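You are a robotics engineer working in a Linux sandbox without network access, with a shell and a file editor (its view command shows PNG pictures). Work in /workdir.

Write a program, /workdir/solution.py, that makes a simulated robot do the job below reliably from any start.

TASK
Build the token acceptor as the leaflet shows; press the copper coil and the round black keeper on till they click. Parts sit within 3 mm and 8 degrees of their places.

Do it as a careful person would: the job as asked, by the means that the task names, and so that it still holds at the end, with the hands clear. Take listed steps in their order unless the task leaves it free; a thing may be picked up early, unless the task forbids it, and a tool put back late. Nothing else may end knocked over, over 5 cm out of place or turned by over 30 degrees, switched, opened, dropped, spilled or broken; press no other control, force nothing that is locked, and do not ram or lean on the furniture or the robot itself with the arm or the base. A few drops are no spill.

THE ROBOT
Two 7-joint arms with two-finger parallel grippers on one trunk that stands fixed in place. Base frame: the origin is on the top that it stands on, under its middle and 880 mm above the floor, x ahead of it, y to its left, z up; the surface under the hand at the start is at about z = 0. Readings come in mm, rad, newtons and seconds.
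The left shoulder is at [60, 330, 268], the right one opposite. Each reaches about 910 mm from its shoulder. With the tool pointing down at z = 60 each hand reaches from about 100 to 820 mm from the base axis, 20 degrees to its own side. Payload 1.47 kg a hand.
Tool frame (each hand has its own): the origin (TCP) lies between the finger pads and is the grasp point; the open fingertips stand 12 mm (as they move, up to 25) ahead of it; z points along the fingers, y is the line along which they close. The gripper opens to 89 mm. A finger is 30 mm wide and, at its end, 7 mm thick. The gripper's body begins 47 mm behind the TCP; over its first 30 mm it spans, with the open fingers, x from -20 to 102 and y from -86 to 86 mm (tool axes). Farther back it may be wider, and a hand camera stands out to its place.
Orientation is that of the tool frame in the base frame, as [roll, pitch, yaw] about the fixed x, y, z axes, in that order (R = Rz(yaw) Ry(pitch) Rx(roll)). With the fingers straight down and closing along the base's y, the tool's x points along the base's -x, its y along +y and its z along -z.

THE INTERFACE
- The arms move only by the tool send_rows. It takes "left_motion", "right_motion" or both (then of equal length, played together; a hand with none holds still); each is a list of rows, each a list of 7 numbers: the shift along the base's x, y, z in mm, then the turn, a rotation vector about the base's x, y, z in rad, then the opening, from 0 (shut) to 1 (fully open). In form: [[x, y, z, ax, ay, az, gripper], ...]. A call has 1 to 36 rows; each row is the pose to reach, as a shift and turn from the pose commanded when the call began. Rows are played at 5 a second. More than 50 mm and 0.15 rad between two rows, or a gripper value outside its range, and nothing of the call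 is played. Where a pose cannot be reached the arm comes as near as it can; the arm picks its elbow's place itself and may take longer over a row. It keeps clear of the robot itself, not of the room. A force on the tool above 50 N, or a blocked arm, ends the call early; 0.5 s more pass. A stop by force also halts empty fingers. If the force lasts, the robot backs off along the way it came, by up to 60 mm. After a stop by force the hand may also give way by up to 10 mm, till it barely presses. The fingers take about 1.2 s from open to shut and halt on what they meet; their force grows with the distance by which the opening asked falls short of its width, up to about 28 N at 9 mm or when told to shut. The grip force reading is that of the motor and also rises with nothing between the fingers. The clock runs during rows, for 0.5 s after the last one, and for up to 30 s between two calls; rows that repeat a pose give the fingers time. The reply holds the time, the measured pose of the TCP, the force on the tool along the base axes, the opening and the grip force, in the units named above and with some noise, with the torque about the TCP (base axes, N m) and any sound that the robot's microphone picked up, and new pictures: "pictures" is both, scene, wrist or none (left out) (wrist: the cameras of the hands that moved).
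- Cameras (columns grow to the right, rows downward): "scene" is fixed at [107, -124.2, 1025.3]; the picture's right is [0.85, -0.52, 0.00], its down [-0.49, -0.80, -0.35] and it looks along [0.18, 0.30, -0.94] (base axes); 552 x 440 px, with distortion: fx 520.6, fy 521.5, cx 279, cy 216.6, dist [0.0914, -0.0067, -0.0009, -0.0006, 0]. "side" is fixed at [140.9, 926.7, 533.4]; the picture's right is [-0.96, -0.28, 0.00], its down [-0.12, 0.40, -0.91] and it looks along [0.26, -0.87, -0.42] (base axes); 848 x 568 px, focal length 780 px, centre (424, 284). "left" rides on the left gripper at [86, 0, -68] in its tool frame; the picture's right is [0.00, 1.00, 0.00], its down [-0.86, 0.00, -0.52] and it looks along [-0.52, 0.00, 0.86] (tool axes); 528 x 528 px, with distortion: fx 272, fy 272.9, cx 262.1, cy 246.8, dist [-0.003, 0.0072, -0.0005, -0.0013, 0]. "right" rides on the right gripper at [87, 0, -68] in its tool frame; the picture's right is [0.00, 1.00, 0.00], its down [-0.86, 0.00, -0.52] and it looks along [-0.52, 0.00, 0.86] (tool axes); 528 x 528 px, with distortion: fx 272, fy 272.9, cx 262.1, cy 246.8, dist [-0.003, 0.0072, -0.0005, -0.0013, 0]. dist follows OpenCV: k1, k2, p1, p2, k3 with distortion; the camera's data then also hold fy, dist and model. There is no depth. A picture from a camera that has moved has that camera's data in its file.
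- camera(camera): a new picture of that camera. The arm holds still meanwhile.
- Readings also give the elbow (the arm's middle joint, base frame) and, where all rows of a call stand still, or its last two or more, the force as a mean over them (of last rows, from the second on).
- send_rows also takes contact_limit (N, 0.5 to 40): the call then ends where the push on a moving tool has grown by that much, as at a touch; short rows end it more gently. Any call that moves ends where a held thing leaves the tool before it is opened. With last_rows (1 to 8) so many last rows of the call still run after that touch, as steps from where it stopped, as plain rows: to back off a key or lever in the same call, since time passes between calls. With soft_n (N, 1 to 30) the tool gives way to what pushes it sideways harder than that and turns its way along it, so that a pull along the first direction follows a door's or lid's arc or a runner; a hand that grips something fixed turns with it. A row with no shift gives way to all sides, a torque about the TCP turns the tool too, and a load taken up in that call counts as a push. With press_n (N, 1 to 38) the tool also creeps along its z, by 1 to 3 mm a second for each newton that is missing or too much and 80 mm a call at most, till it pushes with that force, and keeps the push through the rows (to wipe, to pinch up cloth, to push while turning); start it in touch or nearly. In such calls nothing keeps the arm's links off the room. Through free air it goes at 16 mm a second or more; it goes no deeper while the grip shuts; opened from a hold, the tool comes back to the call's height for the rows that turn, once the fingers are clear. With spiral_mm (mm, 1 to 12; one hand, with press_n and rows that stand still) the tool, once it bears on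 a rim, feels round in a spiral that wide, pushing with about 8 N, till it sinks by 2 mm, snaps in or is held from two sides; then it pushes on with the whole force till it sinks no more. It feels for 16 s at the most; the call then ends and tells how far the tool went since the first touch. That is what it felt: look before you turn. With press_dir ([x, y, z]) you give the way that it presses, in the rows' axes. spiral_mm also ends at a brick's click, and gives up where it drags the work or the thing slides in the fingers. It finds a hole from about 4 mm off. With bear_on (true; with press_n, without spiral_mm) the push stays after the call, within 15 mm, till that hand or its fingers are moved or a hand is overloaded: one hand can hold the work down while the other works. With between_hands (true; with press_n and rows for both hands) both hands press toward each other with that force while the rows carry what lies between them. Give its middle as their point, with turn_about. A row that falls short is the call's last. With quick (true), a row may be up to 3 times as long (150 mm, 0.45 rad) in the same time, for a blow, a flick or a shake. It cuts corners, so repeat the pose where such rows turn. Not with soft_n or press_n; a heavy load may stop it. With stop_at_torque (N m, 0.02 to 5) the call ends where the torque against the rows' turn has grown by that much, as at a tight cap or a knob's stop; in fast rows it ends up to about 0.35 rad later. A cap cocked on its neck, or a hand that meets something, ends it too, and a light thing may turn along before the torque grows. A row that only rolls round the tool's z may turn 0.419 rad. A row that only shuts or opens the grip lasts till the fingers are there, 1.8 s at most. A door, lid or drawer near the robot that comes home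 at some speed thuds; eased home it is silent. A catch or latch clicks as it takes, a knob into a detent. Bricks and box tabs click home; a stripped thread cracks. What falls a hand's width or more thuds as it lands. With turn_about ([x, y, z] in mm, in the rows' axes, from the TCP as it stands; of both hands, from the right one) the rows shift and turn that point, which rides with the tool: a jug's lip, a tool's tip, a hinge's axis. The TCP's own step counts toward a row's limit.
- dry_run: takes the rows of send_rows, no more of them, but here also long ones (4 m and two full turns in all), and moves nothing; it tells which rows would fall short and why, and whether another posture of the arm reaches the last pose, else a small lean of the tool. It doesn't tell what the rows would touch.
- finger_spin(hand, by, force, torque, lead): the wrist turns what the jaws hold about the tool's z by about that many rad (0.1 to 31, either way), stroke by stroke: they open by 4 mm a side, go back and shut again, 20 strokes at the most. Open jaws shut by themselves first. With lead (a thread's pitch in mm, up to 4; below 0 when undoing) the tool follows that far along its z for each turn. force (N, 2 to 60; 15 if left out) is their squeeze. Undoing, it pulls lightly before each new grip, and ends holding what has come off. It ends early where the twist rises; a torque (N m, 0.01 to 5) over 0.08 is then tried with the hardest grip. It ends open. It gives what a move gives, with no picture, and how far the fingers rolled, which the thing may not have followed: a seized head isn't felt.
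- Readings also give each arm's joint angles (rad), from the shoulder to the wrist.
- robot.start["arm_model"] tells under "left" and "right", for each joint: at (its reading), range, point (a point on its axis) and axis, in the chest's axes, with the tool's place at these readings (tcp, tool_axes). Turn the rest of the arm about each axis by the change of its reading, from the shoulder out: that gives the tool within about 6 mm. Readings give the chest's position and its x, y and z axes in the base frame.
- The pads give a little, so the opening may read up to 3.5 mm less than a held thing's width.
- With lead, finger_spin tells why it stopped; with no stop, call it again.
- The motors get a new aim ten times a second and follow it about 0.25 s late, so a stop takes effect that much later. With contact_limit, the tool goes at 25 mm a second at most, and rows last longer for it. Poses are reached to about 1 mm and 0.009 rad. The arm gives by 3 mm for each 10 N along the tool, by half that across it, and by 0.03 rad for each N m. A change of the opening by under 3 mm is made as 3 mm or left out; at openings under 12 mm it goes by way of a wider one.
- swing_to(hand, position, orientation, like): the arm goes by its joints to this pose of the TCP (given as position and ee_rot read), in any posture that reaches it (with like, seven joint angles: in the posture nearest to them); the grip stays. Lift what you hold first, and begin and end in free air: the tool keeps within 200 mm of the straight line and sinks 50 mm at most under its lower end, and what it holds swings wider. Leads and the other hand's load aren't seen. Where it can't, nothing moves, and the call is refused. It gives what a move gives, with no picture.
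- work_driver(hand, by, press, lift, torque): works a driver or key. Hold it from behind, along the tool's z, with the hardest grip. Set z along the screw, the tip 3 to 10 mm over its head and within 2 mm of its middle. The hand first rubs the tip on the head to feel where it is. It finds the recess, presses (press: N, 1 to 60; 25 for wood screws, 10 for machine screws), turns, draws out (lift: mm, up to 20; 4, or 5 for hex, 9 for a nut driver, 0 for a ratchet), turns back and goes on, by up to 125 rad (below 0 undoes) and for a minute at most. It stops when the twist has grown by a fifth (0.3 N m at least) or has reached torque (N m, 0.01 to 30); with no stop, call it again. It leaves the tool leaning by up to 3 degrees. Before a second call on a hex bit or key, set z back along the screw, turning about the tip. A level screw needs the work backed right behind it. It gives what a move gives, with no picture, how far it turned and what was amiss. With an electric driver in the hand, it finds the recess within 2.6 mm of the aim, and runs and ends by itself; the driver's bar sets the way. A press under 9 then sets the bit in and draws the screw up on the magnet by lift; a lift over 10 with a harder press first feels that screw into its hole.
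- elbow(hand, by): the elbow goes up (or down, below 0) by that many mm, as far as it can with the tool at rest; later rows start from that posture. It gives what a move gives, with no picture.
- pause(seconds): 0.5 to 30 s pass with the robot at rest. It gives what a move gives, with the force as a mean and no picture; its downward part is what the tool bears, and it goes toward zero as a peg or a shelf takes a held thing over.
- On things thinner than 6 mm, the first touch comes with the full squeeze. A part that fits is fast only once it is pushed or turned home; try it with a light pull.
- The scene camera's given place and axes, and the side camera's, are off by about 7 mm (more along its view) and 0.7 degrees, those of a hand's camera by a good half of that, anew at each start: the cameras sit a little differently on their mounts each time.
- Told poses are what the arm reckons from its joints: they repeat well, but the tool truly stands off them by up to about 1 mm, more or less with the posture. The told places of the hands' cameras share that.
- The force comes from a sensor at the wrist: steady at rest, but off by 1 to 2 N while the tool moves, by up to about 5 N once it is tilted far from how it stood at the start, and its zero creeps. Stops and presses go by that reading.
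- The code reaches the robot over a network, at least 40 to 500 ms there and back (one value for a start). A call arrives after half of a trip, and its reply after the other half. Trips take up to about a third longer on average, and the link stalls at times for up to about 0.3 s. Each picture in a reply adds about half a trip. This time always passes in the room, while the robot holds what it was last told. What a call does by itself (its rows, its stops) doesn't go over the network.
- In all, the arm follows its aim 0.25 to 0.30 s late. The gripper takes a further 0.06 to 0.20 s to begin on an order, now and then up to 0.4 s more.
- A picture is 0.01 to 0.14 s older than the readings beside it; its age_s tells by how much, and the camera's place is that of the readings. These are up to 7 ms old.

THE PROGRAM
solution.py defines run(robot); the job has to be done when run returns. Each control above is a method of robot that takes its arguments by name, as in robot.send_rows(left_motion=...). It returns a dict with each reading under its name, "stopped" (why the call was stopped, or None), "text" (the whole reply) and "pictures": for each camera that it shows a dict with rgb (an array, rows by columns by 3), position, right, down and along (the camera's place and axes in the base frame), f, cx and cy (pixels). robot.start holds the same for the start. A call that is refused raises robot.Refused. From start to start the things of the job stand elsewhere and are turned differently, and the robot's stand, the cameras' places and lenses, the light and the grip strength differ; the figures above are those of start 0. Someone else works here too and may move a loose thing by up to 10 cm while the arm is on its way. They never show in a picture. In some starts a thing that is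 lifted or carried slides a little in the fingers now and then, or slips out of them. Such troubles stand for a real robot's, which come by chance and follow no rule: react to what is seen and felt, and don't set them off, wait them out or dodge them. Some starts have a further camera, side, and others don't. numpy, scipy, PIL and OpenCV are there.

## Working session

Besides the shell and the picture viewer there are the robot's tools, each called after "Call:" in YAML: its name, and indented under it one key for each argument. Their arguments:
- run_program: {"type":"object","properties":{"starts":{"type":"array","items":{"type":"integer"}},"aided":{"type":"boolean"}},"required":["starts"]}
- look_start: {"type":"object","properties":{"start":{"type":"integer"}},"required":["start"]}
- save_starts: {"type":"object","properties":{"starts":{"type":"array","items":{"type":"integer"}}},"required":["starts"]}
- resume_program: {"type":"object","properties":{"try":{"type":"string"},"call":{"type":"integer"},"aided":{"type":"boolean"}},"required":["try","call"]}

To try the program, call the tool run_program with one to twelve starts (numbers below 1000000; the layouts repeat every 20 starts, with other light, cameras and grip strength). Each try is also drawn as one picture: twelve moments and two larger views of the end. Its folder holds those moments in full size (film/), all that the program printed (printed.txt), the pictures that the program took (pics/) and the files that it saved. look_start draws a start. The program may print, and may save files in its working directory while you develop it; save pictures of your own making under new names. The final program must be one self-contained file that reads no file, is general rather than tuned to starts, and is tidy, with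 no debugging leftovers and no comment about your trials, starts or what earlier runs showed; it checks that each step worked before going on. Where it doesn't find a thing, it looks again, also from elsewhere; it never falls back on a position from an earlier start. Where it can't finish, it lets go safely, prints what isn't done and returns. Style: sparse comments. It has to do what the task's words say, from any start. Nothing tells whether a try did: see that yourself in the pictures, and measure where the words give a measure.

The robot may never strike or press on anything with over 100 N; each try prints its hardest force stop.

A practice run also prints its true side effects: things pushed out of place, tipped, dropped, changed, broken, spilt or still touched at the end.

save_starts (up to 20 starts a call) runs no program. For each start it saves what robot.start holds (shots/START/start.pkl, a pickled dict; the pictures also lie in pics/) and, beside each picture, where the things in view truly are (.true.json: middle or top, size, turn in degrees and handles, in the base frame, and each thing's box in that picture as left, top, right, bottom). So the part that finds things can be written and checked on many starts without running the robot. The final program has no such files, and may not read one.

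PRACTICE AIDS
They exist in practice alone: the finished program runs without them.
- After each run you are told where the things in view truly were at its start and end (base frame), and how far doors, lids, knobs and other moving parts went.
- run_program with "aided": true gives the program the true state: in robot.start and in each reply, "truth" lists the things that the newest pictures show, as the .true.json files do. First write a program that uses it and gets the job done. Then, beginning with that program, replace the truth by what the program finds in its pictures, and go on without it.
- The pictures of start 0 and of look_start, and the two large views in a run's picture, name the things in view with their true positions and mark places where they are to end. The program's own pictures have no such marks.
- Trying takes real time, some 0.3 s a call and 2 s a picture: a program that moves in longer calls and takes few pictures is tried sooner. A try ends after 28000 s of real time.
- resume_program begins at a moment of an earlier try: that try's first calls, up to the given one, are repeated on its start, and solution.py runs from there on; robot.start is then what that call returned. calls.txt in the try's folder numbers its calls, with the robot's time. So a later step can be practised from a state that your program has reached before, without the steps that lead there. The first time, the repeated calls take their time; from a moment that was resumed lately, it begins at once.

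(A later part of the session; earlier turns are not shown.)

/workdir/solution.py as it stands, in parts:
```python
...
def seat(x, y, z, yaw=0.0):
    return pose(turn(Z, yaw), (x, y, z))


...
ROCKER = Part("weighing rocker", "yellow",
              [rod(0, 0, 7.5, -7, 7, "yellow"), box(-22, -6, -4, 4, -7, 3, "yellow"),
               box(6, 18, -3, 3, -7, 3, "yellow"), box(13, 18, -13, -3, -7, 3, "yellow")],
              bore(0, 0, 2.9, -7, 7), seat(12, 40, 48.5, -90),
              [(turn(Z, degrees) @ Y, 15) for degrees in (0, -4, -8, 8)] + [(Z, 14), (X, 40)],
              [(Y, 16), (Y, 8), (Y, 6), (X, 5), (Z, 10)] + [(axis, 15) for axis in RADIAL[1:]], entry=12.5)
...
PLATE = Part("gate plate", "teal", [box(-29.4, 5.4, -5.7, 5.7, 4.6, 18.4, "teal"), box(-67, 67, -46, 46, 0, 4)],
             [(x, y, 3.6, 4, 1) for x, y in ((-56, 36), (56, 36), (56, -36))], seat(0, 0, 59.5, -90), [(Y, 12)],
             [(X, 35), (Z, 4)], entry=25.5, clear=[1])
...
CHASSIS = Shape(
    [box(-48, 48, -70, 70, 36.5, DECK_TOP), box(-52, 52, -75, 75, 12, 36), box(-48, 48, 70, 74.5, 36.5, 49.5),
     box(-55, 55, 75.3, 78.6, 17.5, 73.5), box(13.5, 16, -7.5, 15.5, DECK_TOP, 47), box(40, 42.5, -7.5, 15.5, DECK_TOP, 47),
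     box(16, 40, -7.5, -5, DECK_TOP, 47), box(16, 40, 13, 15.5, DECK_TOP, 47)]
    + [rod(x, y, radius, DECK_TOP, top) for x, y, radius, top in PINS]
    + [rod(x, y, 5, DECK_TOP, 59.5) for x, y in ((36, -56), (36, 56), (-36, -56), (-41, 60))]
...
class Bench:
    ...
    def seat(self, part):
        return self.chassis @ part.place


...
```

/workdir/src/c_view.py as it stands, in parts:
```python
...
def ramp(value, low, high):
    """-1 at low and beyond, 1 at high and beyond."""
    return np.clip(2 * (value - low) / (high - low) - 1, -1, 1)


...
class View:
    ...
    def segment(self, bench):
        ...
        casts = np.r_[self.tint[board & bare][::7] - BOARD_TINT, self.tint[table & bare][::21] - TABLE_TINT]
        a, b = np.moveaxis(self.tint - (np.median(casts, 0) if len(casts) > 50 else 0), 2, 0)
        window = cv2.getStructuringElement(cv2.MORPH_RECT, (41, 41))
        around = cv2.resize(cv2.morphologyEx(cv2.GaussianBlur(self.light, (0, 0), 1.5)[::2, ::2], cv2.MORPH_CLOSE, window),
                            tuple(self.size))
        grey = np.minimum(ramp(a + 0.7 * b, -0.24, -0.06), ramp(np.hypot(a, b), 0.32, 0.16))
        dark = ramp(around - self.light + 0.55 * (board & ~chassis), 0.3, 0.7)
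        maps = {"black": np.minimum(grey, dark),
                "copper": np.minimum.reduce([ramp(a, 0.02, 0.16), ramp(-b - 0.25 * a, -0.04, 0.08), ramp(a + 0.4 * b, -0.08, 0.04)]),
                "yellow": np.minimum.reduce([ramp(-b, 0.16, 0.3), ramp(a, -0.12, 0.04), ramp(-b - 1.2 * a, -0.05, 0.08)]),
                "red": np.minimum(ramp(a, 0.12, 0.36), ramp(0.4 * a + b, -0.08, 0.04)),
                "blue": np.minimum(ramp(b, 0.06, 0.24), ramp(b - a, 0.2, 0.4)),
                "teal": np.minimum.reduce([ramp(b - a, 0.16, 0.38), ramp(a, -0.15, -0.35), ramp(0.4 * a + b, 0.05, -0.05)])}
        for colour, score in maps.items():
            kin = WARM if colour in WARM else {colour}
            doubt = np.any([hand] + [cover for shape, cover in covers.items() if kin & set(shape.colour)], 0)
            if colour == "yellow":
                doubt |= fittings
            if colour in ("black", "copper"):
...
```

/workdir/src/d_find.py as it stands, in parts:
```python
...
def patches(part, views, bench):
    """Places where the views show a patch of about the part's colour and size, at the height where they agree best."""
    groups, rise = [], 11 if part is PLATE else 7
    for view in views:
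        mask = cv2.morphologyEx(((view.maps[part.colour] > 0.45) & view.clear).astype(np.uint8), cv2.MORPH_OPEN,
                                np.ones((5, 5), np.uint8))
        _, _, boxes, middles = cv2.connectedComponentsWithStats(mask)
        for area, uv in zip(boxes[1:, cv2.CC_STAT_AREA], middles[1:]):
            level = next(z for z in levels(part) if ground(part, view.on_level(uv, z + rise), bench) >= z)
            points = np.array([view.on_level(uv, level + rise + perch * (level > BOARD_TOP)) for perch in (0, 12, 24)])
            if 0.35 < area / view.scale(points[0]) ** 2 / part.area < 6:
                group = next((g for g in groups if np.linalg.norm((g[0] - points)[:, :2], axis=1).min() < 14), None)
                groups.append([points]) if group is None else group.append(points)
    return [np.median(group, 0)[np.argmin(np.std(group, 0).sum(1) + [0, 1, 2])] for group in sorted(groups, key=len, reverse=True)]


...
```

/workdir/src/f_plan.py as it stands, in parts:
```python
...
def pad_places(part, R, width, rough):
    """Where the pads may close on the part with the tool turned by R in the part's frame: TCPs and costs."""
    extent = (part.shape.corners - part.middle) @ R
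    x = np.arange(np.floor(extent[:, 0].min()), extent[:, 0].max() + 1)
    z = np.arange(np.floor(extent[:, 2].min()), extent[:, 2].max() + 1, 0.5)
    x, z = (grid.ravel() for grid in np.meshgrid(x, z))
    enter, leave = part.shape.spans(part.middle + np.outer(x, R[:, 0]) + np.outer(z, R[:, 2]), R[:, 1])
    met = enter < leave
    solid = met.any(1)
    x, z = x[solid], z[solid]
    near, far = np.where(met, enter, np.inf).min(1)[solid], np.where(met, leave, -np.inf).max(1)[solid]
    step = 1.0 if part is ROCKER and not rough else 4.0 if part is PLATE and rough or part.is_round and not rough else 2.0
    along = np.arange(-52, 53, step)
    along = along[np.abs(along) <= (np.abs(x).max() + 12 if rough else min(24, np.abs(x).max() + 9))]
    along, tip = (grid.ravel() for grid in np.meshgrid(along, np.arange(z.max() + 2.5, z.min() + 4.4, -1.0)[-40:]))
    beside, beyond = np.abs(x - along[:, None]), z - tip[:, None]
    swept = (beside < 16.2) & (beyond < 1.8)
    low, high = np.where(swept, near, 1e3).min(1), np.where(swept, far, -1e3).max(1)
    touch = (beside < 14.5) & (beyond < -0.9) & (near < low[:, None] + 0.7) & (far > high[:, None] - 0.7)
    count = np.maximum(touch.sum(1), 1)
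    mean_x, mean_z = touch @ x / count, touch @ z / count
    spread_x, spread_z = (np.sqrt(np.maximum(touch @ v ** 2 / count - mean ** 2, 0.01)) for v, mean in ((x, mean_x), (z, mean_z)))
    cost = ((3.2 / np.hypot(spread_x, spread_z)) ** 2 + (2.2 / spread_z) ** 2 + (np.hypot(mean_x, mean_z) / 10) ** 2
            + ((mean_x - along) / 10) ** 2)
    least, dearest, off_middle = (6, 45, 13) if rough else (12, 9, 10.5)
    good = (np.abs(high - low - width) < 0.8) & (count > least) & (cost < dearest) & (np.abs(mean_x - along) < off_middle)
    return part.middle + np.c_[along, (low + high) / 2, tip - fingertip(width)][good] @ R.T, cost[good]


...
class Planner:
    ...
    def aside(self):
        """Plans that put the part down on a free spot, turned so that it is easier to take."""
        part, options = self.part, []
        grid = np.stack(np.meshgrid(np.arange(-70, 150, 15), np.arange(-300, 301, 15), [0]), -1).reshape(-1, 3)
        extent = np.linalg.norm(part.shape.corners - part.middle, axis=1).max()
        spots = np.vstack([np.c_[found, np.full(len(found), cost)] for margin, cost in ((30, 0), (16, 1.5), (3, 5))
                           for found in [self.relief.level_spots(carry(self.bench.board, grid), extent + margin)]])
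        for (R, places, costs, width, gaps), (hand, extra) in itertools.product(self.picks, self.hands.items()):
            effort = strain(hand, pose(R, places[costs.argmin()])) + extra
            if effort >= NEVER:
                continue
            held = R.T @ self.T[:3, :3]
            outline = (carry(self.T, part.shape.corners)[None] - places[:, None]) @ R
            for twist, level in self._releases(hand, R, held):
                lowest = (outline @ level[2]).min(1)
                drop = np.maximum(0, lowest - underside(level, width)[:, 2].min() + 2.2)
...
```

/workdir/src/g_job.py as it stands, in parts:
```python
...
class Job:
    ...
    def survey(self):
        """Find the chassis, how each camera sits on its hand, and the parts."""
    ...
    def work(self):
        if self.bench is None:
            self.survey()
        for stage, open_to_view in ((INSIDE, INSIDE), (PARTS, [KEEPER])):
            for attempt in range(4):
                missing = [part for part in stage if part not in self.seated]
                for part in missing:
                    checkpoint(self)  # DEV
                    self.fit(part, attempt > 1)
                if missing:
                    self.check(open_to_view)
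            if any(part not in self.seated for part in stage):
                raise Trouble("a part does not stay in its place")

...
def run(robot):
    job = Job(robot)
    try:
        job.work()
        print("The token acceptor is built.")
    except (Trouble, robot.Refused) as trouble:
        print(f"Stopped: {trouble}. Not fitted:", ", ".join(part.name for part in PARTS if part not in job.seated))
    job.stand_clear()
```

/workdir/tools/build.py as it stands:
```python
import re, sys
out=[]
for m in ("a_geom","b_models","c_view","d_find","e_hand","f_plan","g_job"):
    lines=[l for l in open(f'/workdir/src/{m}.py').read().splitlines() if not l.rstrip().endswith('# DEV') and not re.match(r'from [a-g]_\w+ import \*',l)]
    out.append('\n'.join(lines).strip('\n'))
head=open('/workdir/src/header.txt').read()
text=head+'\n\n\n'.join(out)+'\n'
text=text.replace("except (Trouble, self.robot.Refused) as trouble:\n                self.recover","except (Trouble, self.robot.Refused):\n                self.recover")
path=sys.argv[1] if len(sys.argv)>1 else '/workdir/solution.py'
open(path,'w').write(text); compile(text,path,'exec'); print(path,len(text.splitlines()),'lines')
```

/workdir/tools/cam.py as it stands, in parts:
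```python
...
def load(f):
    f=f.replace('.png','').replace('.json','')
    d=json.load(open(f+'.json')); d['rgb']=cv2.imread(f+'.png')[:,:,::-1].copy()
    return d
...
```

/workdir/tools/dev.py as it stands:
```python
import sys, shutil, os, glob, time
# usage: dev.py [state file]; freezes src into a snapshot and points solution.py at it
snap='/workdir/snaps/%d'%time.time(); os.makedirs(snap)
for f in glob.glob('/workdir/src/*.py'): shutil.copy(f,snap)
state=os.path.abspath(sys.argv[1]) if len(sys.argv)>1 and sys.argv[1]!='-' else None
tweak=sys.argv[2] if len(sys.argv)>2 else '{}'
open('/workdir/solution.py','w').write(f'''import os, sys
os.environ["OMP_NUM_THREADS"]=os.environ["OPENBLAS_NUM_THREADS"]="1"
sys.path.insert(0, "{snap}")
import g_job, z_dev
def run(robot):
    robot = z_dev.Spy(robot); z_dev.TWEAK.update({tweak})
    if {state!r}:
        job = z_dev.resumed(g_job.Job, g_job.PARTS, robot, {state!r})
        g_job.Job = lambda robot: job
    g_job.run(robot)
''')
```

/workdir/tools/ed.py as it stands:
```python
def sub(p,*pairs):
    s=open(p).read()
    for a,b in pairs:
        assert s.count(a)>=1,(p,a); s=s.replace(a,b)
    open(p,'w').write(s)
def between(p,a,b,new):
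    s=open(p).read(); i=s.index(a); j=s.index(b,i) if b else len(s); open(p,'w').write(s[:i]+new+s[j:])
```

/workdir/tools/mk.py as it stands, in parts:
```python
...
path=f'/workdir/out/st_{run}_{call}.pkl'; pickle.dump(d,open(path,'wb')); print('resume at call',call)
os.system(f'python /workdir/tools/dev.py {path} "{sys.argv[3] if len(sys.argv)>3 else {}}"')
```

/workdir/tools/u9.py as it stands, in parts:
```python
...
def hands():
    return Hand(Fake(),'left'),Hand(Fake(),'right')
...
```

```bash
cd /workdir && sed -n '434p;648p;1315p' solution.py && python - <<'E'
import sys; sys.path.insert(0,'tools')
from ed import *
sub('src/g_job.py',("""        if self.bench is None:
            self.survey()
""",""),("""        job.work()
""","""        job.survey()
        job.work()
"""))
sub('tools/dev.py',("        g_job.Job = lambda robot: job\n","        g_job.Job = lambda robot: job; job.survey = lambda: None\n"))
sub('src/c_view.py',("""                "copper": np.minimum.reduce([ramp(a, 0.02, 0.16), ramp(-b - 0.25 * a, -0.04, 0.08), ramp(a + 0.4 * b, -0.08, 0.04)]),
""","""                "copper": np.minimum.reduce([ramp(a, 0.02, 0.16), ramp(-b - 0.25 * a, -0.04, 0.08),
                                             ramp(a + 0.4 * b, -0.08, 0.04)]),
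"""))
sub('src/d_find.py',("""    return [np.median(group, 0)[np.argmin(np.std(group, 0).sum(1) + [0, 1, 2])] for group in sorted(groups, key=len, reverse=True)]
""","""    groups.sort(key=len, reverse=True)
    return [np.median(group, 0)[np.argmin(np.std(group, 0).sum(1) + [0, 1, 2])] for group in groups]
"""),("""                groups.append([points]) if group is None else group.append(points)
""","""                if group is None:
                    groups.append([points])
                else:
                    group.append(points)
"""))
sub('src/f_plan.py',("""        for (R, places, costs, width, gaps), (hand, extra) in itertools.product(self.picks, self.hands.items()):""","""        for (R, places, costs, width, gaps), (hand, extra) in itertools.product(self.picks, self.hands.items()):"""),
("""    step = 1.0 if part is ROCKER and not rough else 4.0 if part is PLATE and rough or part.is_round and not rough else 2.0
    along = np.arange(-52, 53, step)
    along = along[np.abs(along) <= (np.abs(x).max() + 12 if rough else min(24, np.abs(x).max() + 9))]
""","""    if rough:
        step, reach = 4.0 if part is PLATE else 2.0, np.abs(x).max() + 12
    else:
        step, reach = 4.0 if part.is_round else 1.0 if part is ROCKER else 2.0, min(24, np.abs(x).max() + 9)
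    along = np.arange(-52, 53, step)
    along = along[np.abs(along) <= reach]
"""))
E
python tools/build.py && awk 'length>130{print NR": "$0}' solution.py
```

```text
                "copper": np.minimum.reduce([ramp(a, 0.02, 0.16), ramp(-b - 0.25 * a, -0.04, 0.08), ramp(a + 0.4 * b, -0.08, 0.04)]),
    return [np.median(group, 0)[np.argmin(np.std(group, 0).sum(1) + [0, 1, 2])] for group in sorted(groups, key=len, reverse=True)]
        view.blockers = view.blockers[:1] + [(CHASSIS, self.bench.chassis)] + [(part.shape, self.bench.seat(part)) for part in shown]
/workdir/solution.py 1653 lines
1323:         view.blockers = view.blockers[:1] + [(CHASSIS, self.bench.chassis)] + [(part.shape, self.bench.seat(part)) for part in shown]
```

```bash
cd /workdir && python - <<'E'
import sys; sys.path.insert(0,'tools')
from ed import *
sub('src/g_job.py',("""        view.blockers = view.blockers[:1] + [(CHASSIS, self.bench.chassis)] + [(part.shape, self.bench.seat(part)) for part in shown]
""","""        view.blockers[1:] = [(CHASSIS, self.bench.chassis)] + [(part.shape, self.bench.seat(part)) for part in shown]
"""))
E
python tools/build.py && cp solution.py snaps/final_v2.py
```

```text
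/workdir/solution.py 1653 lines
```

Call:
run_program:
  starts: [140,261,382,503,624,745]

```text
start 140: the program ran to its end; ended at 439 s after 203 calls; force stops 0; side effects: none; picture: runs/026_start140/film.png
truly, at the start (base frame, mm): token rail middle [147.0, 31.0, 14.0], turned 153.0 degrees; slug magnet middle [145.0, -89.0, 8.0], turned -8.0 degrees; weighing rocker middle [386.0, 292.0, 7.0], turned -138.0 degrees; credit switch middle [398.0, -133.0, 6.0], turned 176.0 degrees; gate plate middle [400.0, -16.0, 22.0], turned 173.0 degrees; return lever middle [310.0, 206.0, 18.0], turned 88.0 degrees; lockout coil middle [283.0, 282.0, 8.0], turned -131.0 degrees; lever keeper middle [314.0, -112.0, 20.0], turned 55.0 degrees; order card middle [445.0, 90.0, 541.0], turned -180.0 degrees; sponge middle [467.0, -18.0, 556.0]; token acceptor chassis middle [255.0, 72.0, 49.0], turned -90.0 degrees; token acceptor work board middle [320.0, 70.0, 6.0], turned -90.0 degrees; folded tea towel middle [535.0, -200.0, 548.0], turned -89.0 degrees; folded tea towel middle [535.0, -199.0, 565.0], turned -92.0 degrees; token counter weighing pan middle [570.0, -120.0, 85.0], slid to 0.0 (shut -2.0, open 24.0); counter zero key middle [492.0, -138.0, 33.0], slid to -0.0 (shut 0.0, open 3.0)
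truly, at the end (base frame, mm): token rail middle [229.0, 92.0, 47.0], turned 78.0 degrees; slug magnet middle [283.0, 74.0, 49.0], turned 90.0 degrees; weighing rocker middle [264.0, 112.0, 48.0], turned -91.0 degrees; credit switch middle [245.0, 36.0, 47.0], turned -90.0 degrees; gate plate middle [256.0, 71.0, 69.0], turned -90.0 degrees; return lever middle [254.0, 2.0, 69.0], turned -90.0 degrees; lockout coil middle [282.0, 42.0, 49.0], turned 89.0 degrees; lever keeper middle [291.0, 14.0, 82.0], turned 85.0 degrees; wash card middle [230.0, -480.0, 1.0], turned -175.0 degrees; wash card middle [360.0, -470.0, 1.0], turned -98.0 degrees; ticket printer switch middle [460.0, -462.0, 78.0], turned to 40.0 degrees (shut 0.0, open 40.0); print key middle [502.0, -420.0, 98.0], slid to -0.0 (shut 0.0, open 3.0); sealer time dial middle [526.0, 580.0, 27.0], turned to 0.0 degrees (shut 0.0, open 180.0); ticket printer lid middle [577.0, -420.0, 101.0], turned to -0.0 degrees (shut 0.0, open 100.0); laundry scale middle [440.0, -730.0, 47.0], turned -90.0 degrees; weighing tray middle [230.0, 770.0, 6.0], turned -90.0 degrees
truly, parts that move: token counter weighing pan slides from -2 (shut) to 24 (open) mm: 0 at the start, 0 to 0 on the way, 0 at the end; counter zero key slides from 0 (shut) to 3 (open) mm: -0 at the start, -0 to -0 on the way, -0 at the end; sealer time dial turns from 0 (shut) to 180 (open) degrees: 0 at the start, 0 to 0 on the way, 0 at the end; token counter switch turns from 0 (shut) to 40 (open) degrees: -0 at the start, -0 to -0 on the way, -0 at the end; ticket printer switch turns from 0 (shut) to 40 (open) degrees: 40 at the start, 40 to 40 on the way, 40 at the end; print key slides from 0 (shut) to 3 (open) mm: -0 at the start,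 -0 to -0 on the way, -0 at the end; ticket printer lid turns from 0 (shut) to 100 (open) degrees: -0 at the start, -0 to -0 on the way, -0 at the end
The token acceptor is built.

start 261: the program ran to its end; ended at 541 s after 210 calls; force stops 0; side effects: none; picture: runs/026_start261/film.png
truly, at the start (base frame, mm): token rail middle [219.0, 96.0, 18.0], turned -89.0 degrees; slug magnet middle [149.0, 9.0, 8.0], turned 142.0 degrees; weighing rocker middle [342.0, 115.0, 17.0], turned -62.0 degrees; credit switch middle [353.0, -295.0, 6.0], turned -12.0 degrees; gate plate middle [392.0, -164.0, 22.0], turned 107.0 degrees; return lever middle [381.0, 14.0, 18.0], turned -32.0 degrees; lockout coil middle [296.0, 136.0, 8.0], turned -82.0 degrees; lever keeper middle [265.0, -200.0, 20.0], turned 178.0 degrees; token acceptor chassis middle [255.0, -78.0, 49.0], turned -90.0 degrees; token acceptor work board middle [320.0, -80.0, 6.0], turned -90.0 degrees; token acceptor leaflet middle [589.0, 107.0, 133.0], turned -90.0 degrees; counter zero key middle [492.0, -288.0, 33.0], slid to -0.0 (shut 0.0, open 3.0); token counter weighing pan middle [570.0, -270.0, 85.0], slid to 0.0 (shut -2.0, open 24.0); token counter switch middle [485.0, -323.0, 29.0], turned to -0.0 degrees (shut 0.0, open 40.0)
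truly, at the end (base frame, mm): token rail middle [229.0, -58.0, 47.0], turned -102.0 degrees; slug magnet middle [283.0, -76.0, 49.0], turned 90.0 degrees; weighing rocker middle [264.0, -38.0, 48.0], turned -89.0 degrees; credit switch middle [245.0, -114.0, 47.0], turned -90.0 degrees; gate plate middle [255.0, -80.0, 69.0], turned -90.0 degrees; return lever middle [254.0, -147.0, 69.0], turned -90.0 degrees; lockout coil middle [282.0, -108.0, 49.0], turned -92.0 degrees; lever keeper middle [291.0, -136.0, 82.0], turned 151.0 degrees; weighing tray middle [230.0, 620.0, 6.0], turned -90.0 degrees; wash card middle [230.0, -630.0, 1.0], turned -175.0 degrees; wash card middle [360.0, -620.0, 1.0], turned -98.0 degrees; ticket printer switch middle [460.0, -612.0, 78.0], turned to 40.0 degrees (shut 0.0, open 40.0); print key middle [502.0, -570.0, 98.0], slid to -0.0 (shut 0.0, open 3.0); sealer time dial middle [526.0, 430.0, 27.0], turned to 0.0 degrees (shut 0.0, open 180.0); token counter switch middle [485.0, -323.0, 29.0], turned to -0.0 degrees (shut 0.0, open 40.0); counter zero key middle [492.0, -288.0, 33.0], slid to -0.0 (shut 0.0, open 3.0)
truly, parts that move: counter zero key slides from 0 (shut) to 3 (open) mm: -0 at the start, -0 to -0 on the way, -0 at the end; token counter weighing pan slides from -2 (shut) to 24 (open) mm: 0 at the start, 0 to 0 on the way, 0 at the end; token counter switch turns from 0 (shut) to 40 (open) degrees: -0 at the start, -0 to -0 on the way, -0 at the end; sealer time dial turns from 0 (shut) to 180 (open) degrees: 0 at the start, 0 to 0 on the way, 0 at the end; sealer arm turns from 0 (shut) to 20 (open) degrees: -0 at the start, -0 to -0 on the way, -0 at the end; ticket printer switch turns from 0 (shut) to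 40 (open) degrees: 40 at the start, 40 to 40 on the way, 40 at the end; print key slides from 0 (shut) to 3 (open) mm: -0 at the start, -0 to -0 on the way, -0 at the end; ticket printer lid turns from 0 (shut) to 100 (open) degrees: -0 at the start, -0 to -0 on the way, -0 at the end
The token acceptor is built.

start 382: the program ran to its end; ended at 516 s after 235 calls; force stops 0; side effects: none; picture: runs/026_start382/film.png
truly, at the start (base frame, mm): token rail middle [154.0, -224.0, 14.0], turned -129.0 degrees; slug magnet middle [173.0, -159.0, 20.0], turned -76.0 degrees; weighing rocker middle [327.0, 132.0, 10.0], turned 136.0 degrees; credit switch middle [295.0, -292.0, 6.0], turned 129.0 degrees; gate plate middle [412.0, -170.0, 22.0], turned -94.0 degrees; return lever middle [407.0, 113.0, 17.0], turned -25.0 degrees; lockout coil middle [254.0, 101.0, 20.0], turned 165.0 degrees; lever keeper middle [335.0, -172.0, 20.0], turned 11.0 degrees; sponge middle [461.0, -182.0, 556.0]; order card middle [445.0, -60.0, 541.0], turned -180.0 degrees; token acceptor chassis middle [255.0, -78.0, 49.0], turned -90.0 degrees; token acceptor work board middle [320.0, -80.0, 6.0], turned -90.0 degrees; token acceptor leaflet middle [598.0, 97.0, 133.0], turned -90.0 degrees; token counter weighing pan middle [570.0, -270.0, 85.0], slid to 0.0 (shut -2.0, open 24.0); counter zero key middle [492.0, -288.0, 33.0], slid to -0.0 (shut 0.0, open 3.0); token counter switch middle [485.0, -323.0, 29.0], turned to -0.0 degrees (shut 0.0, open 40.0)
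truly, at the end (base frame, mm): token rail middle [229.0, -58.0, 47.0], turned -102.0 degrees; slug magnet middle [283.0, -76.0, 49.0], turned -90.0 degrees; weighing rocker middle [265.0, -38.0, 48.0], turned -90.0 degrees; credit switch middle [245.0, -114.0, 47.0], turned -90.0 degrees; gate plate middle [255.0, -80.0, 69.0], turned -90.0 degrees; return lever middle [254.0, -148.0, 69.0], turned -90.0 degrees; lockout coil middle [282.0, -108.0, 49.0], turned 135.0 degrees; lever keeper middle [291.0, -136.0, 82.0], turned 41.0 degrees; weighing tray middle [230.0, 620.0, 6.0], turned -90.0 degrees; wash card middle [230.0, -630.0, 1.0], turned -175.0 degrees; wash card middle [360.0, -620.0, 1.0], turned -98.0 degrees; ticket printer switch middle [460.0, -612.0, 78.0], turned to 40.0 degrees (shut 0.0, open 40.0); print key middle [502.0, -570.0, 98.0], slid to -0.0 (shut 0.0, open 3.0); sealer time dial middle [526.0, 430.0, 27.0], turned to 0.0 degrees (shut 0.0, open 180.0); token counter switch middle [485.0, -323.0, 29.0], turned to -0.0 degrees (shut 0.0, open 40.0); counter zero key middle [492.0, -288.0, 33.0], slid to -0.0 (shut 0.0, open 3.0)
truly, parts that move: token counter weighing pan slides from -2 (shut) to 24 (open) mm: 0 at the start, 0 to 0 on the way, 0 at the end; counter zero key slides from 0 (shut) to 3 (open) mm: -0 at the start, -0 to -0 on the way, -0 at the end; token counter switch turns from 0 (shut) to 40 (open) degrees: -0 at the start, -0 to -0 on the way, -0 at the end; sealer time dial turns from 0 (shut) to 180 (open) degrees: 0 at the start, 0 to 0 on the way, 0 at the end; sealer arm turns from 0 (shut) to 20 (open) degrees: -0 at the start, -0 to -0 on the way, -0 at the end; ticket printer switch turns from 0 (shut) to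 40 (open) degrees: 40 at the start, 40 to 40 on the way, 40 at the end; print key slides from 0 (shut) to 3 (open) mm: -0 at the start, -0 to -0 on the way, -0 at the end
The token acceptor is built.

start 503: the program ran to its end; ended at 450 s after 212 calls; force stops 0; side effects: none; picture: runs/026_start503/film.png
truly, at the start (base frame, mm): token rail middle [237.0, -221.0, 18.0], turned 102.0 degrees; slug magnet middle [263.0, -291.0, 8.0], turned 27.0 degrees; weighing rocker middle [351.0, -65.0, 19.0], turned -115.0 degrees; credit switch middle [359.0, -287.0, 11.0], turned -120.0 degrees; gate plate middle [412.0, -170.0, 22.0], turned -94.0 degrees; return lever middle [386.0, 65.0, 18.0], turned 138.0 degrees; lockout coil middle [386.0, 157.0, 8.0], turned 151.0 degrees; lever keeper middle [288.0, -250.0, 20.0], turned 175.0 degrees; token acceptor chassis middle [255.0, -78.0, 49.0], turned -90.0 degrees; token acceptor work board middle [320.0, -80.0, 6.0], turned -90.0 degrees; token acceptor leaflet middle [590.0, 90.0, 133.0], turned -90.0 degrees; token counter weighing pan middle [570.0, -270.0, 85.0], slid to 0.0 (shut -2.0, open 24.0); counter zero key middle [492.0, -288.0, 33.0], slid to -0.0 (shut 0.0, open 3.0); token counter switch middle [485.0, -323.0, 29.0], turned to -0.0 degrees (shut 0.0, open 40.0)
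truly, at the end (base frame, mm): token rail middle [229.0, -58.0, 47.0], turned 78.0 degrees; slug magnet middle [283.0, -76.0, 49.0], turned 90.0 degrees; weighing rocker middle [265.0, -38.0, 48.0], turned -90.0 degrees; credit switch middle [245.0, -114.0, 47.0], turned -90.0 degrees; gate plate middle [255.0, -80.0, 69.0], turned -90.0 degrees; return lever middle [254.0, -147.0, 69.0], turned -90.0 degrees; lockout coil middle [282.0, -108.0, 49.0], turned 68.0 degrees; lever keeper middle [291.0, -136.0, 82.0], turned -155.0 degrees; wash card middle [230.0, -630.0, 1.0], turned -175.0 degrees; wash card middle [360.0, -620.0, 1.0], turned -98.0 degrees; ticket printer switch middle [460.0, -612.0, 78.0], turned to 40.0 degrees (shut 0.0, open 40.0); print key middle [502.0, -570.0, 98.0], slid to -0.0 (shut 0.0, open 3.0); sealer time dial middle [526.0, 430.0, 27.0], turned to -0.0 degrees (shut 0.0, open 180.0); token counter switch middle [485.0, -323.0, 29.0], turned to -0.0 degrees (shut 0.0, open 40.0); counter zero key middle [492.0, -288.0, 33.0], slid to -0.0 (shut 0.0, open 3.0); ticket printer lid middle [577.0, -570.0, 101.0], turned to -0.0 degrees (shut 0.0, open 100.0)
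truly, parts that move: token counter weighing pan slides from -2 (shut) to 24 (open) mm: 0 at the start, 0 to 0 on the way, 0 at the end; counter zero key slides from 0 (shut) to 3 (open) mm: -0 at the start, -0 to -0 on the way, -0 at the end; token counter switch turns from 0 (shut) to 40 (open) degrees: -0 at the start, -0 to -0 on the way, -0 at the end; sealer time dial turns from 0 (shut) to 180 (open) degrees: -0 at the start, -0 to -0 on the way, -0 at the end; sealer arm turns from 0 (shut) to 20 (open) degrees: -0 at the start, -0 to -0 on the way, -0 at the end; print key slides from 0 (shut) to 3 (open) mm: -0 at the start, -0 to -0 on the way, -0 at the end; ticket printer switch turns from 0 (shut) to 40 (open) degrees: 40 at the start, 40 to 40 on the way, 40 at the end; ticket printer lid turns from 0 (shut) to 100 (open) degrees: -0 at the start, -0 to -0 on the way, -0 at the end
The token acceptor is built.

start 624: the program ran to its end; ended at 484 s after 212 calls; force stops 0; side effects: none; picture: runs/026_start624/film.png
truly, at the start (base frame, mm): token rail middle [141.0, 18.0, 12.0], turned 136.0 degrees; slug magnet middle [265.0, -263.0, 20.0], turned -142.0 degrees; weighing rocker middle [394.0, 144.0, 7.0], turned 87.0 degrees; credit switch middle [300.0, -217.0, 18.0], turned 9.0 degrees; gate plate middle [412.0, -170.0, 22.0], turned -94.0 degrees; return lever middle [417.0, -68.0, 18.0], turned 91.0 degrees; lockout coil middle [321.0, 160.0, 8.0], turned 135.0 degrees; lever keeper middle [357.0, -298.0, 8.0], turned -122.0 degrees; token acceptor chassis middle [255.0, -78.0, 49.0], turned -90.0 degrees; token acceptor work board middle [320.0, -80.0, 6.0], turned -90.0 degrees; token acceptor leaflet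 middle [590.0, 90.0, 133.0], turned -90.0 degrees; token counter weighing pan middle [570.0, -270.0, 85.0], slid to 0.0 (shut -2.0, open 24.0); counter zero key middle [492.0, -288.0, 33.0], slid to -0.0 (shut 0.0, open 3.0); token counter switch middle [485.0, -323.0, 29.0], turned to -0.0 degrees (shut 0.0, open 40.0)
truly, at the end (base frame, mm): token rail middle [229.0, -58.0, 47.0], turned 78.0 degrees; slug magnet middle [283.0, -76.0, 49.0], turned -90.0 degrees; weighing rocker middle [265.0, -38.0, 48.0], turned -88.0 degrees; credit switch middle [245.0, -114.0, 47.0], turned -90.0 degrees; gate plate middle [255.0, -80.0, 69.0], turned -90.0 degrees; return lever middle [254.0, -147.0, 69.0], turned -90.0 degrees; lockout coil middle [282.0, -108.0, 49.0], turned 105.0 degrees; lever keeper middle [291.0, -136.0, 82.0], turned -153.0 degrees; weighing tray middle [230.0, 620.0, 6.0], turned -90.0 degrees; wash card middle [230.0, -630.0, 1.0], turned -175.0 degrees; wash card middle [360.0, -620.0, 1.0], turned -98.0 degrees; ticket printer switch middle [460.0, -612.0, 78.0], turned to 40.0 degrees (shut 0.0, open 40.0); print key middle [502.0, -570.0, 98.0], slid to -0.0 (shut 0.0, open 3.0); token counter switch middle [485.0, -323.0, 29.0], turned to -0.0 degrees (shut 0.0, open 40.0); counter zero key middle [492.0, -288.0, 33.0], slid to -0.0 (shut 0.0, open 3.0); ticket printer lid middle [577.0, -570.0, 101.0], turned to -0.0 degrees (shut 0.0, open 100.0)
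truly, parts that move: token counter weighing pan slides from -2 (shut) to 24 (open) mm: 0 at the start, 0 to 0 on the way, 0 at the end; counter zero key slides from 0 (shut) to 3 (open) mm: -0 at the start, -0 to -0 on the way, -0 at the end; token counter switch turns from 0 (shut) to 40 (open) degrees: -0 at the start, -0 to -0 on the way, -0 at the end; sealer time dial turns from 0 (shut) to 180 (open) degrees: 0 at the start, 0 to 0 on the way, 0 at the end; sealer arm turns from 0 (shut) to 20 (open) degrees: -0 at the start, -0 to -0 on the way, -0 at the end; ticket printer switch turns from 0 (shut) to 40 (open) degrees: 40 at the start, 40 to 40 on the way, 40 at the end; print key slides from 0 (shut) to 3 (open) mm: -0 at the start, -0 to -0 on the way, -0 at the end; ticket printer lid turns from 0 (shut) to 100 (open) degrees: -0 at the start, -0 to -0 on the way, -0 at the end
The token acceptor is built.

start 745: the program ran to its end; ended at 622 s after 250 calls; force stops 0; side effects: none; picture: runs/026_start745/film.png
truly, at the start (base frame, mm): token rail middle [157.0, -256.0, 16.0], turned -9.0 degrees; slug magnet middle [150.0, -165.0, 8.0], turned 62.0 degrees; weighing rocker middle [423.0, 23.0, 19.0], turned -14.0 degrees; credit switch middle [342.0, -296.0, 6.0], turned 42.0 degrees; gate plate middle [412.0, -170.0, 22.0], turned -94.0 degrees; return lever middle [349.0, -41.0, 18.0], turned -174.0 degrees; lockout coil middle [379.0, 135.0, 8.0], turned 134.0 degrees; lever keeper middle [412.0, -289.0, 8.0], turned -28.0 degrees; token acceptor chassis middle [255.0, -78.0, 49.0], turned -90.0 degrees; token counter weighing pan middle [570.0, -270.0, 85.0], slid to 0.0 (shut -2.0, open 24.0); counter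 zero key middle [492.0, -288.0, 33.0], slid to -0.0 (shut 0.0, open 3.0); token acceptor work board middle [320.0, -80.0, 6.0], turned -90.0 degrees; token counter switch middle [485.0, -323.0, 29.0], turned to -0.0 degrees (shut 0.0, open 40.0); token acceptor leaflet middle [597.0, 111.0, 133.0], turned -89.0 degrees
truly, at the end (base frame, mm): token rail middle [229.0, -58.0, 47.0], turned -102.0 degrees; slug magnet middle [283.0, -76.0, 49.0], turned -33.0 degrees; weighing rocker middle [265.0, -38.0, 48.0], turned -90.0 degrees; credit switch middle [245.0, -114.0, 47.0], turned -90.0 degrees; gate plate middle [255.0, -80.0, 69.0], turned -90.0 degrees; return lever middle [255.0, -147.0, 69.0], turned -90.0 degrees; lockout coil middle [282.0, -108.0, 49.0], turned -16.0 degrees; lever keeper middle [291.0, -136.0, 82.0], turned -59.0 degrees; weighing tray middle [230.0, 620.0, 6.0], turned -90.0 degrees; wash card middle [230.0, -630.0, 1.0], turned -175.0 degrees; wash card middle [360.0, -620.0, 1.0], turned -98.0 degrees; ticket printer switch middle [460.0, -612.0, 78.0], turned to 40.0 degrees (shut 0.0, open 40.0); print key middle [502.0, -570.0, 98.0], slid to -0.0 (shut 0.0, open 3.0); sealer time dial middle [526.0, 430.0, 27.0], turned to 0.0 degrees (shut 0.0, open 180.0); token counter switch middle [485.0, -323.0, 29.0], turned to -0.0 degrees (shut 0.0, open 40.0); counter zero key middle [492.0, -288.0, 33.0], slid to -0.0 (shut 0.0, open 3.0)
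truly, parts that move: token counter weighing pan slides from -2 (shut) to 24 (open) mm: 0 at the start, 0 to 0 on the way, 0 at the end; counter zero key slides from 0 (shut) to 3 (open) mm: -0 at the start, -0 to -0 on the way, -0 at the end; token counter switch turns from 0 (shut) to 40 (open) degrees: -0 at the start, -0 to -0 on the way, -0 at the end; sealer time dial turns from 0 (shut) to 180 (open) degrees: 0 at the start, 0 to 0 on the way, 0 at the end; sealer arm turns from 0 (shut) to 20 (open) degrees: -0 at the start, -0 to -0 on the way, -0 at the end; ticket printer switch turns from 0 (shut) to 40 (open) degrees: 40 at the start, 40 to 40 on the way, 40 at the end; print key slides from 0 (shut) to 3 (open) mm: -0 at the start, -0 to -0 on the way, -0 at the end
The token acceptor is built.
```

```bash
cd /workdir && ls runs/026_start745/pics | grep png | tr '\n' ' ' | cut -c1-700; echo; sed -n '26,62p' runs/026_start745/calls.txt | tr '\n' ';'; python - <<'E'
import glob,cv2,numpy as np
fs=sorted(f for f in glob.glob('/workdir/runs/026_start745/pics/*.png'))
fs=[f for f in fs if not f.split('/')[-1].startswith('000')][10:22]
ims=[]
for f in fs:
    im=cv2.imread(f)[90:400,110:420]; im=cv2.resize(im,None,fx=1.2,fy=1.2,interpolation=cv2.INTER_CUBIC); cv2.putText(im,f.split('/')[-1][:9],(4,16),0,0.6,(255,0,255),2); ims.append(im)
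cv2.imwrite('/workdir/out/m745.png',np.vstack([np.hstack(ims[i:i+4]) for i in (0,4,8)]))
E
```

```text
000_left.png 000_right.png 000_scene.png 000_side.png 008_left.png 011_left.png 013_left.png 016_left.png 018_left.png 022_right.png 024_right.png 027_right.png 030_right.png 032_right.png 036_right.png 039_right.png 043_right.png 050_right.png 053_right.png 056_right.png 059_right.png 061_right.png 064_right.png 068_right.png 070_right.png 074_right.png 081_right.png 087_right.png 093_left.png 095_left.png 099_left.png 105_left.png 113_left.png 119_right.png 121_right.png 124_right.png 136_right.png 139_right.png 143_right.png 149_right.png 158_right.png 163_left.png 166_left.png 170_left.png 176_left.png 184_left.png 195_right.png 197_right.png 201_right.png 207_right.png 215_right.png 216

26 78.9 s swing_to;27 80.6 s send_rows;28 81.0 s camera;29 86.5 s send_rows;30 86.8 s camera;31 88.5 s dry_run;32 94.3 s send_rows;33 94.6 s camera;34 97.0 s send_rows;35 98.5 s send_rows;36 102.4 s swing_to;37 105.3 s swing_to;38 107.0 s send_rows;39 107.3 s camera;40 112.9 s send_rows;41 113.2 s camera;42 115.1 s send_rows;43 117.2 s swing_to;44 117.6 s camera;45 119.6 s swing_to;46 119.9 s camera;47 122.6 s swing_to;48 123.0 s camera;49 126.9 s send_rows;50 127.2 s camera;51 146.3 s swing_to;52 148.0 s send_rows;53 148.3 s camera;54 153.8 s send_rows;55 154.2 s camera;56 156.2 s dry_run;57 160.7 s send_rows;58 161.0 s camera;59 165.5 s send_rows;60 167.3 s send_rows;61 172.6 s send_rows;62 174.3 s send_rows;
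```

View /workdir/out/m745.png

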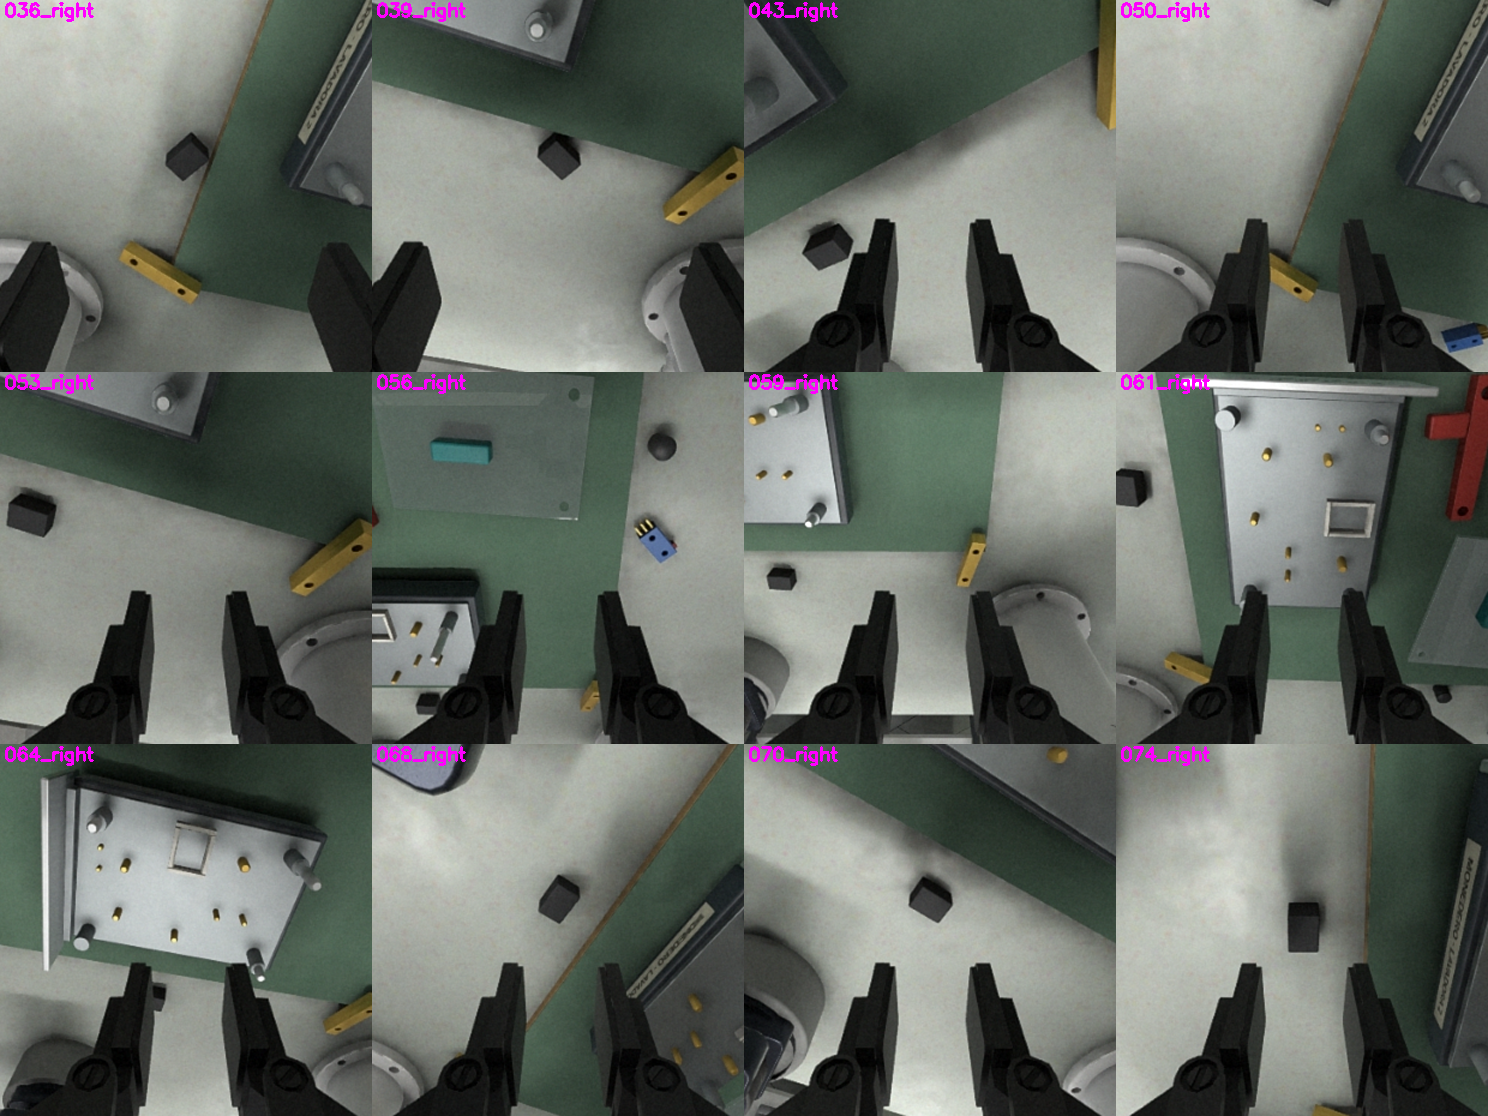

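```bash
cd /workdir && python - <<'E'
import pickle,glob
for d in sorted(glob.glob('runs/01[6-9]_*')+glob.glob('runs/025_*')):
    last=None; out=[]
    for f in sorted(glob.glob(d+'/views/*.pkl'))[8:34]:
        t=pickle.load(open(f,'rb'))['truth'].get('slug magnet')
        if t:
            k=(tuple(round(c/4)*4 for c in t['centre']),t.get('tilt'))
            if k!=last: out.append('p%d %s yaw%d tilt%s'%(int(f[-7:-4]),[int(c) for c in t['centre']],t['yaw'],t.get('tilt')))
            last=k
    if any('tilt9' in o or 'tilt8' in o or 'tilt1' in o for o in out): print(d,out)
E
python - <<'E'
import glob,cv2,numpy as np
ims=[]
for n in ('074','081','087'):
    im=cv2.imread(f'/workdir/runs/026_start745/pics/{n}_right.png')[190:370,180:360]; im=np.clip(255*(im/255.)**0.6,0,255).astype(np.uint8); ims.append(cv2.resize(im,None,fx=2.7,fy=2.7,interpolation=cv2.INTER_CUBIC))
cv2.imwrite('/workdir/out/m745.png',np.hstack(ims))
E
```

```text
runs/016_start2 ['p9 [173, -159, 20] yaw-76 tilt0', 'p14 [283, -76, 66] yaw-91 tilt1', 'p15 [283, -76, 49] yaw-90 tilt0']
runs/017_start5 ['p9 [150, -165, 8] yaw62 tilt90', 'p14 [283, -77, 66] yaw-133 tilt90', 'p15 [283, -76, 49] yaw-34 tilt90']
runs/017_start6 ['p9 [146, -154, 11] yaw80 tilt90', 'p14 [305, -117, 20] yaw16 tilt0', 'p17 [283, 25, 65] yaw90 tilt0', 'p18 [282, 25, 63] yaw90 tilt0', 'p19 [283, 24, 49] yaw90 tilt0']
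runs/017_start8 ['p9 [155, -234, 11] yaw91 tilt90', 'p14 [350, -381, 8] yaw145 tilt180', 'p17 [284, -76, 67] yaw90 tilt179', 'p18 [283, -76, 49] yaw90 tilt180']
runs/018_start12 ['p9 [152, -117, 8] yaw-169 tilt90', 'p14 [283, -76, 65] yaw91 tilt87', 'p15 [284, -76, 63] yaw-105 tilt91', 'p16 [283, -76, 49] yaw147 tilt90']
runs/018_start13 ['p9 [227, -292, 11] yaw151 tilt90', 'p14 [349, -381, 8] yaw-124 tilt90', 'p17 [284, -75, 67] yaw-50 tilt90', 'p18 [283, -76, 49] yaw-40 tilt90']
runs/018_start5 ['p9 [150, -165, 8] yaw62 tilt90', 'p14 [283, -77, 67] yaw20 tilt90', 'p15 [283, -76, 49] yaw-34 tilt90']
runs/018_start6 ['p9 [146, -154, 11] yaw80 tilt90', 'p14 [305, -116, 20] yaw17 tilt0', 'p17 [283, 25, 67] yaw90 tilt0', 'p18 [283, 24, 49] yaw90 tilt0']
runs/019_start16 ['p9 [249, -212, 20] yaw47 tilt0', 'p14 [279, -83, 55] yaw86 tilt0', 'p17 [283, -76, 66] yaw90 tilt1', 'p18 [283, -76, 49] yaw90 tilt0']
runs/025_start20 ['p9 [145, -89, 8] yaw-8 tilt0', 'p14 [283, -16, 20] yaw-88 tilt0', 'p23 [283, 74, 67] yaw-91 tilt1', 'p24 [283, 74, 49] yaw-90 tilt0']
runs/025_start22 ['p9 [173, -159, 20] yaw-76 tilt0', 'p14 [257, -117, 49] yaw-34 tilt90', 'p17 [282, -76, 65] yaw-174 tilt90', 'p18 [283, -76, 62] yaw-11 tilt90', 'p19 [283, -75, 49] yaw-37 tilt90']
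```

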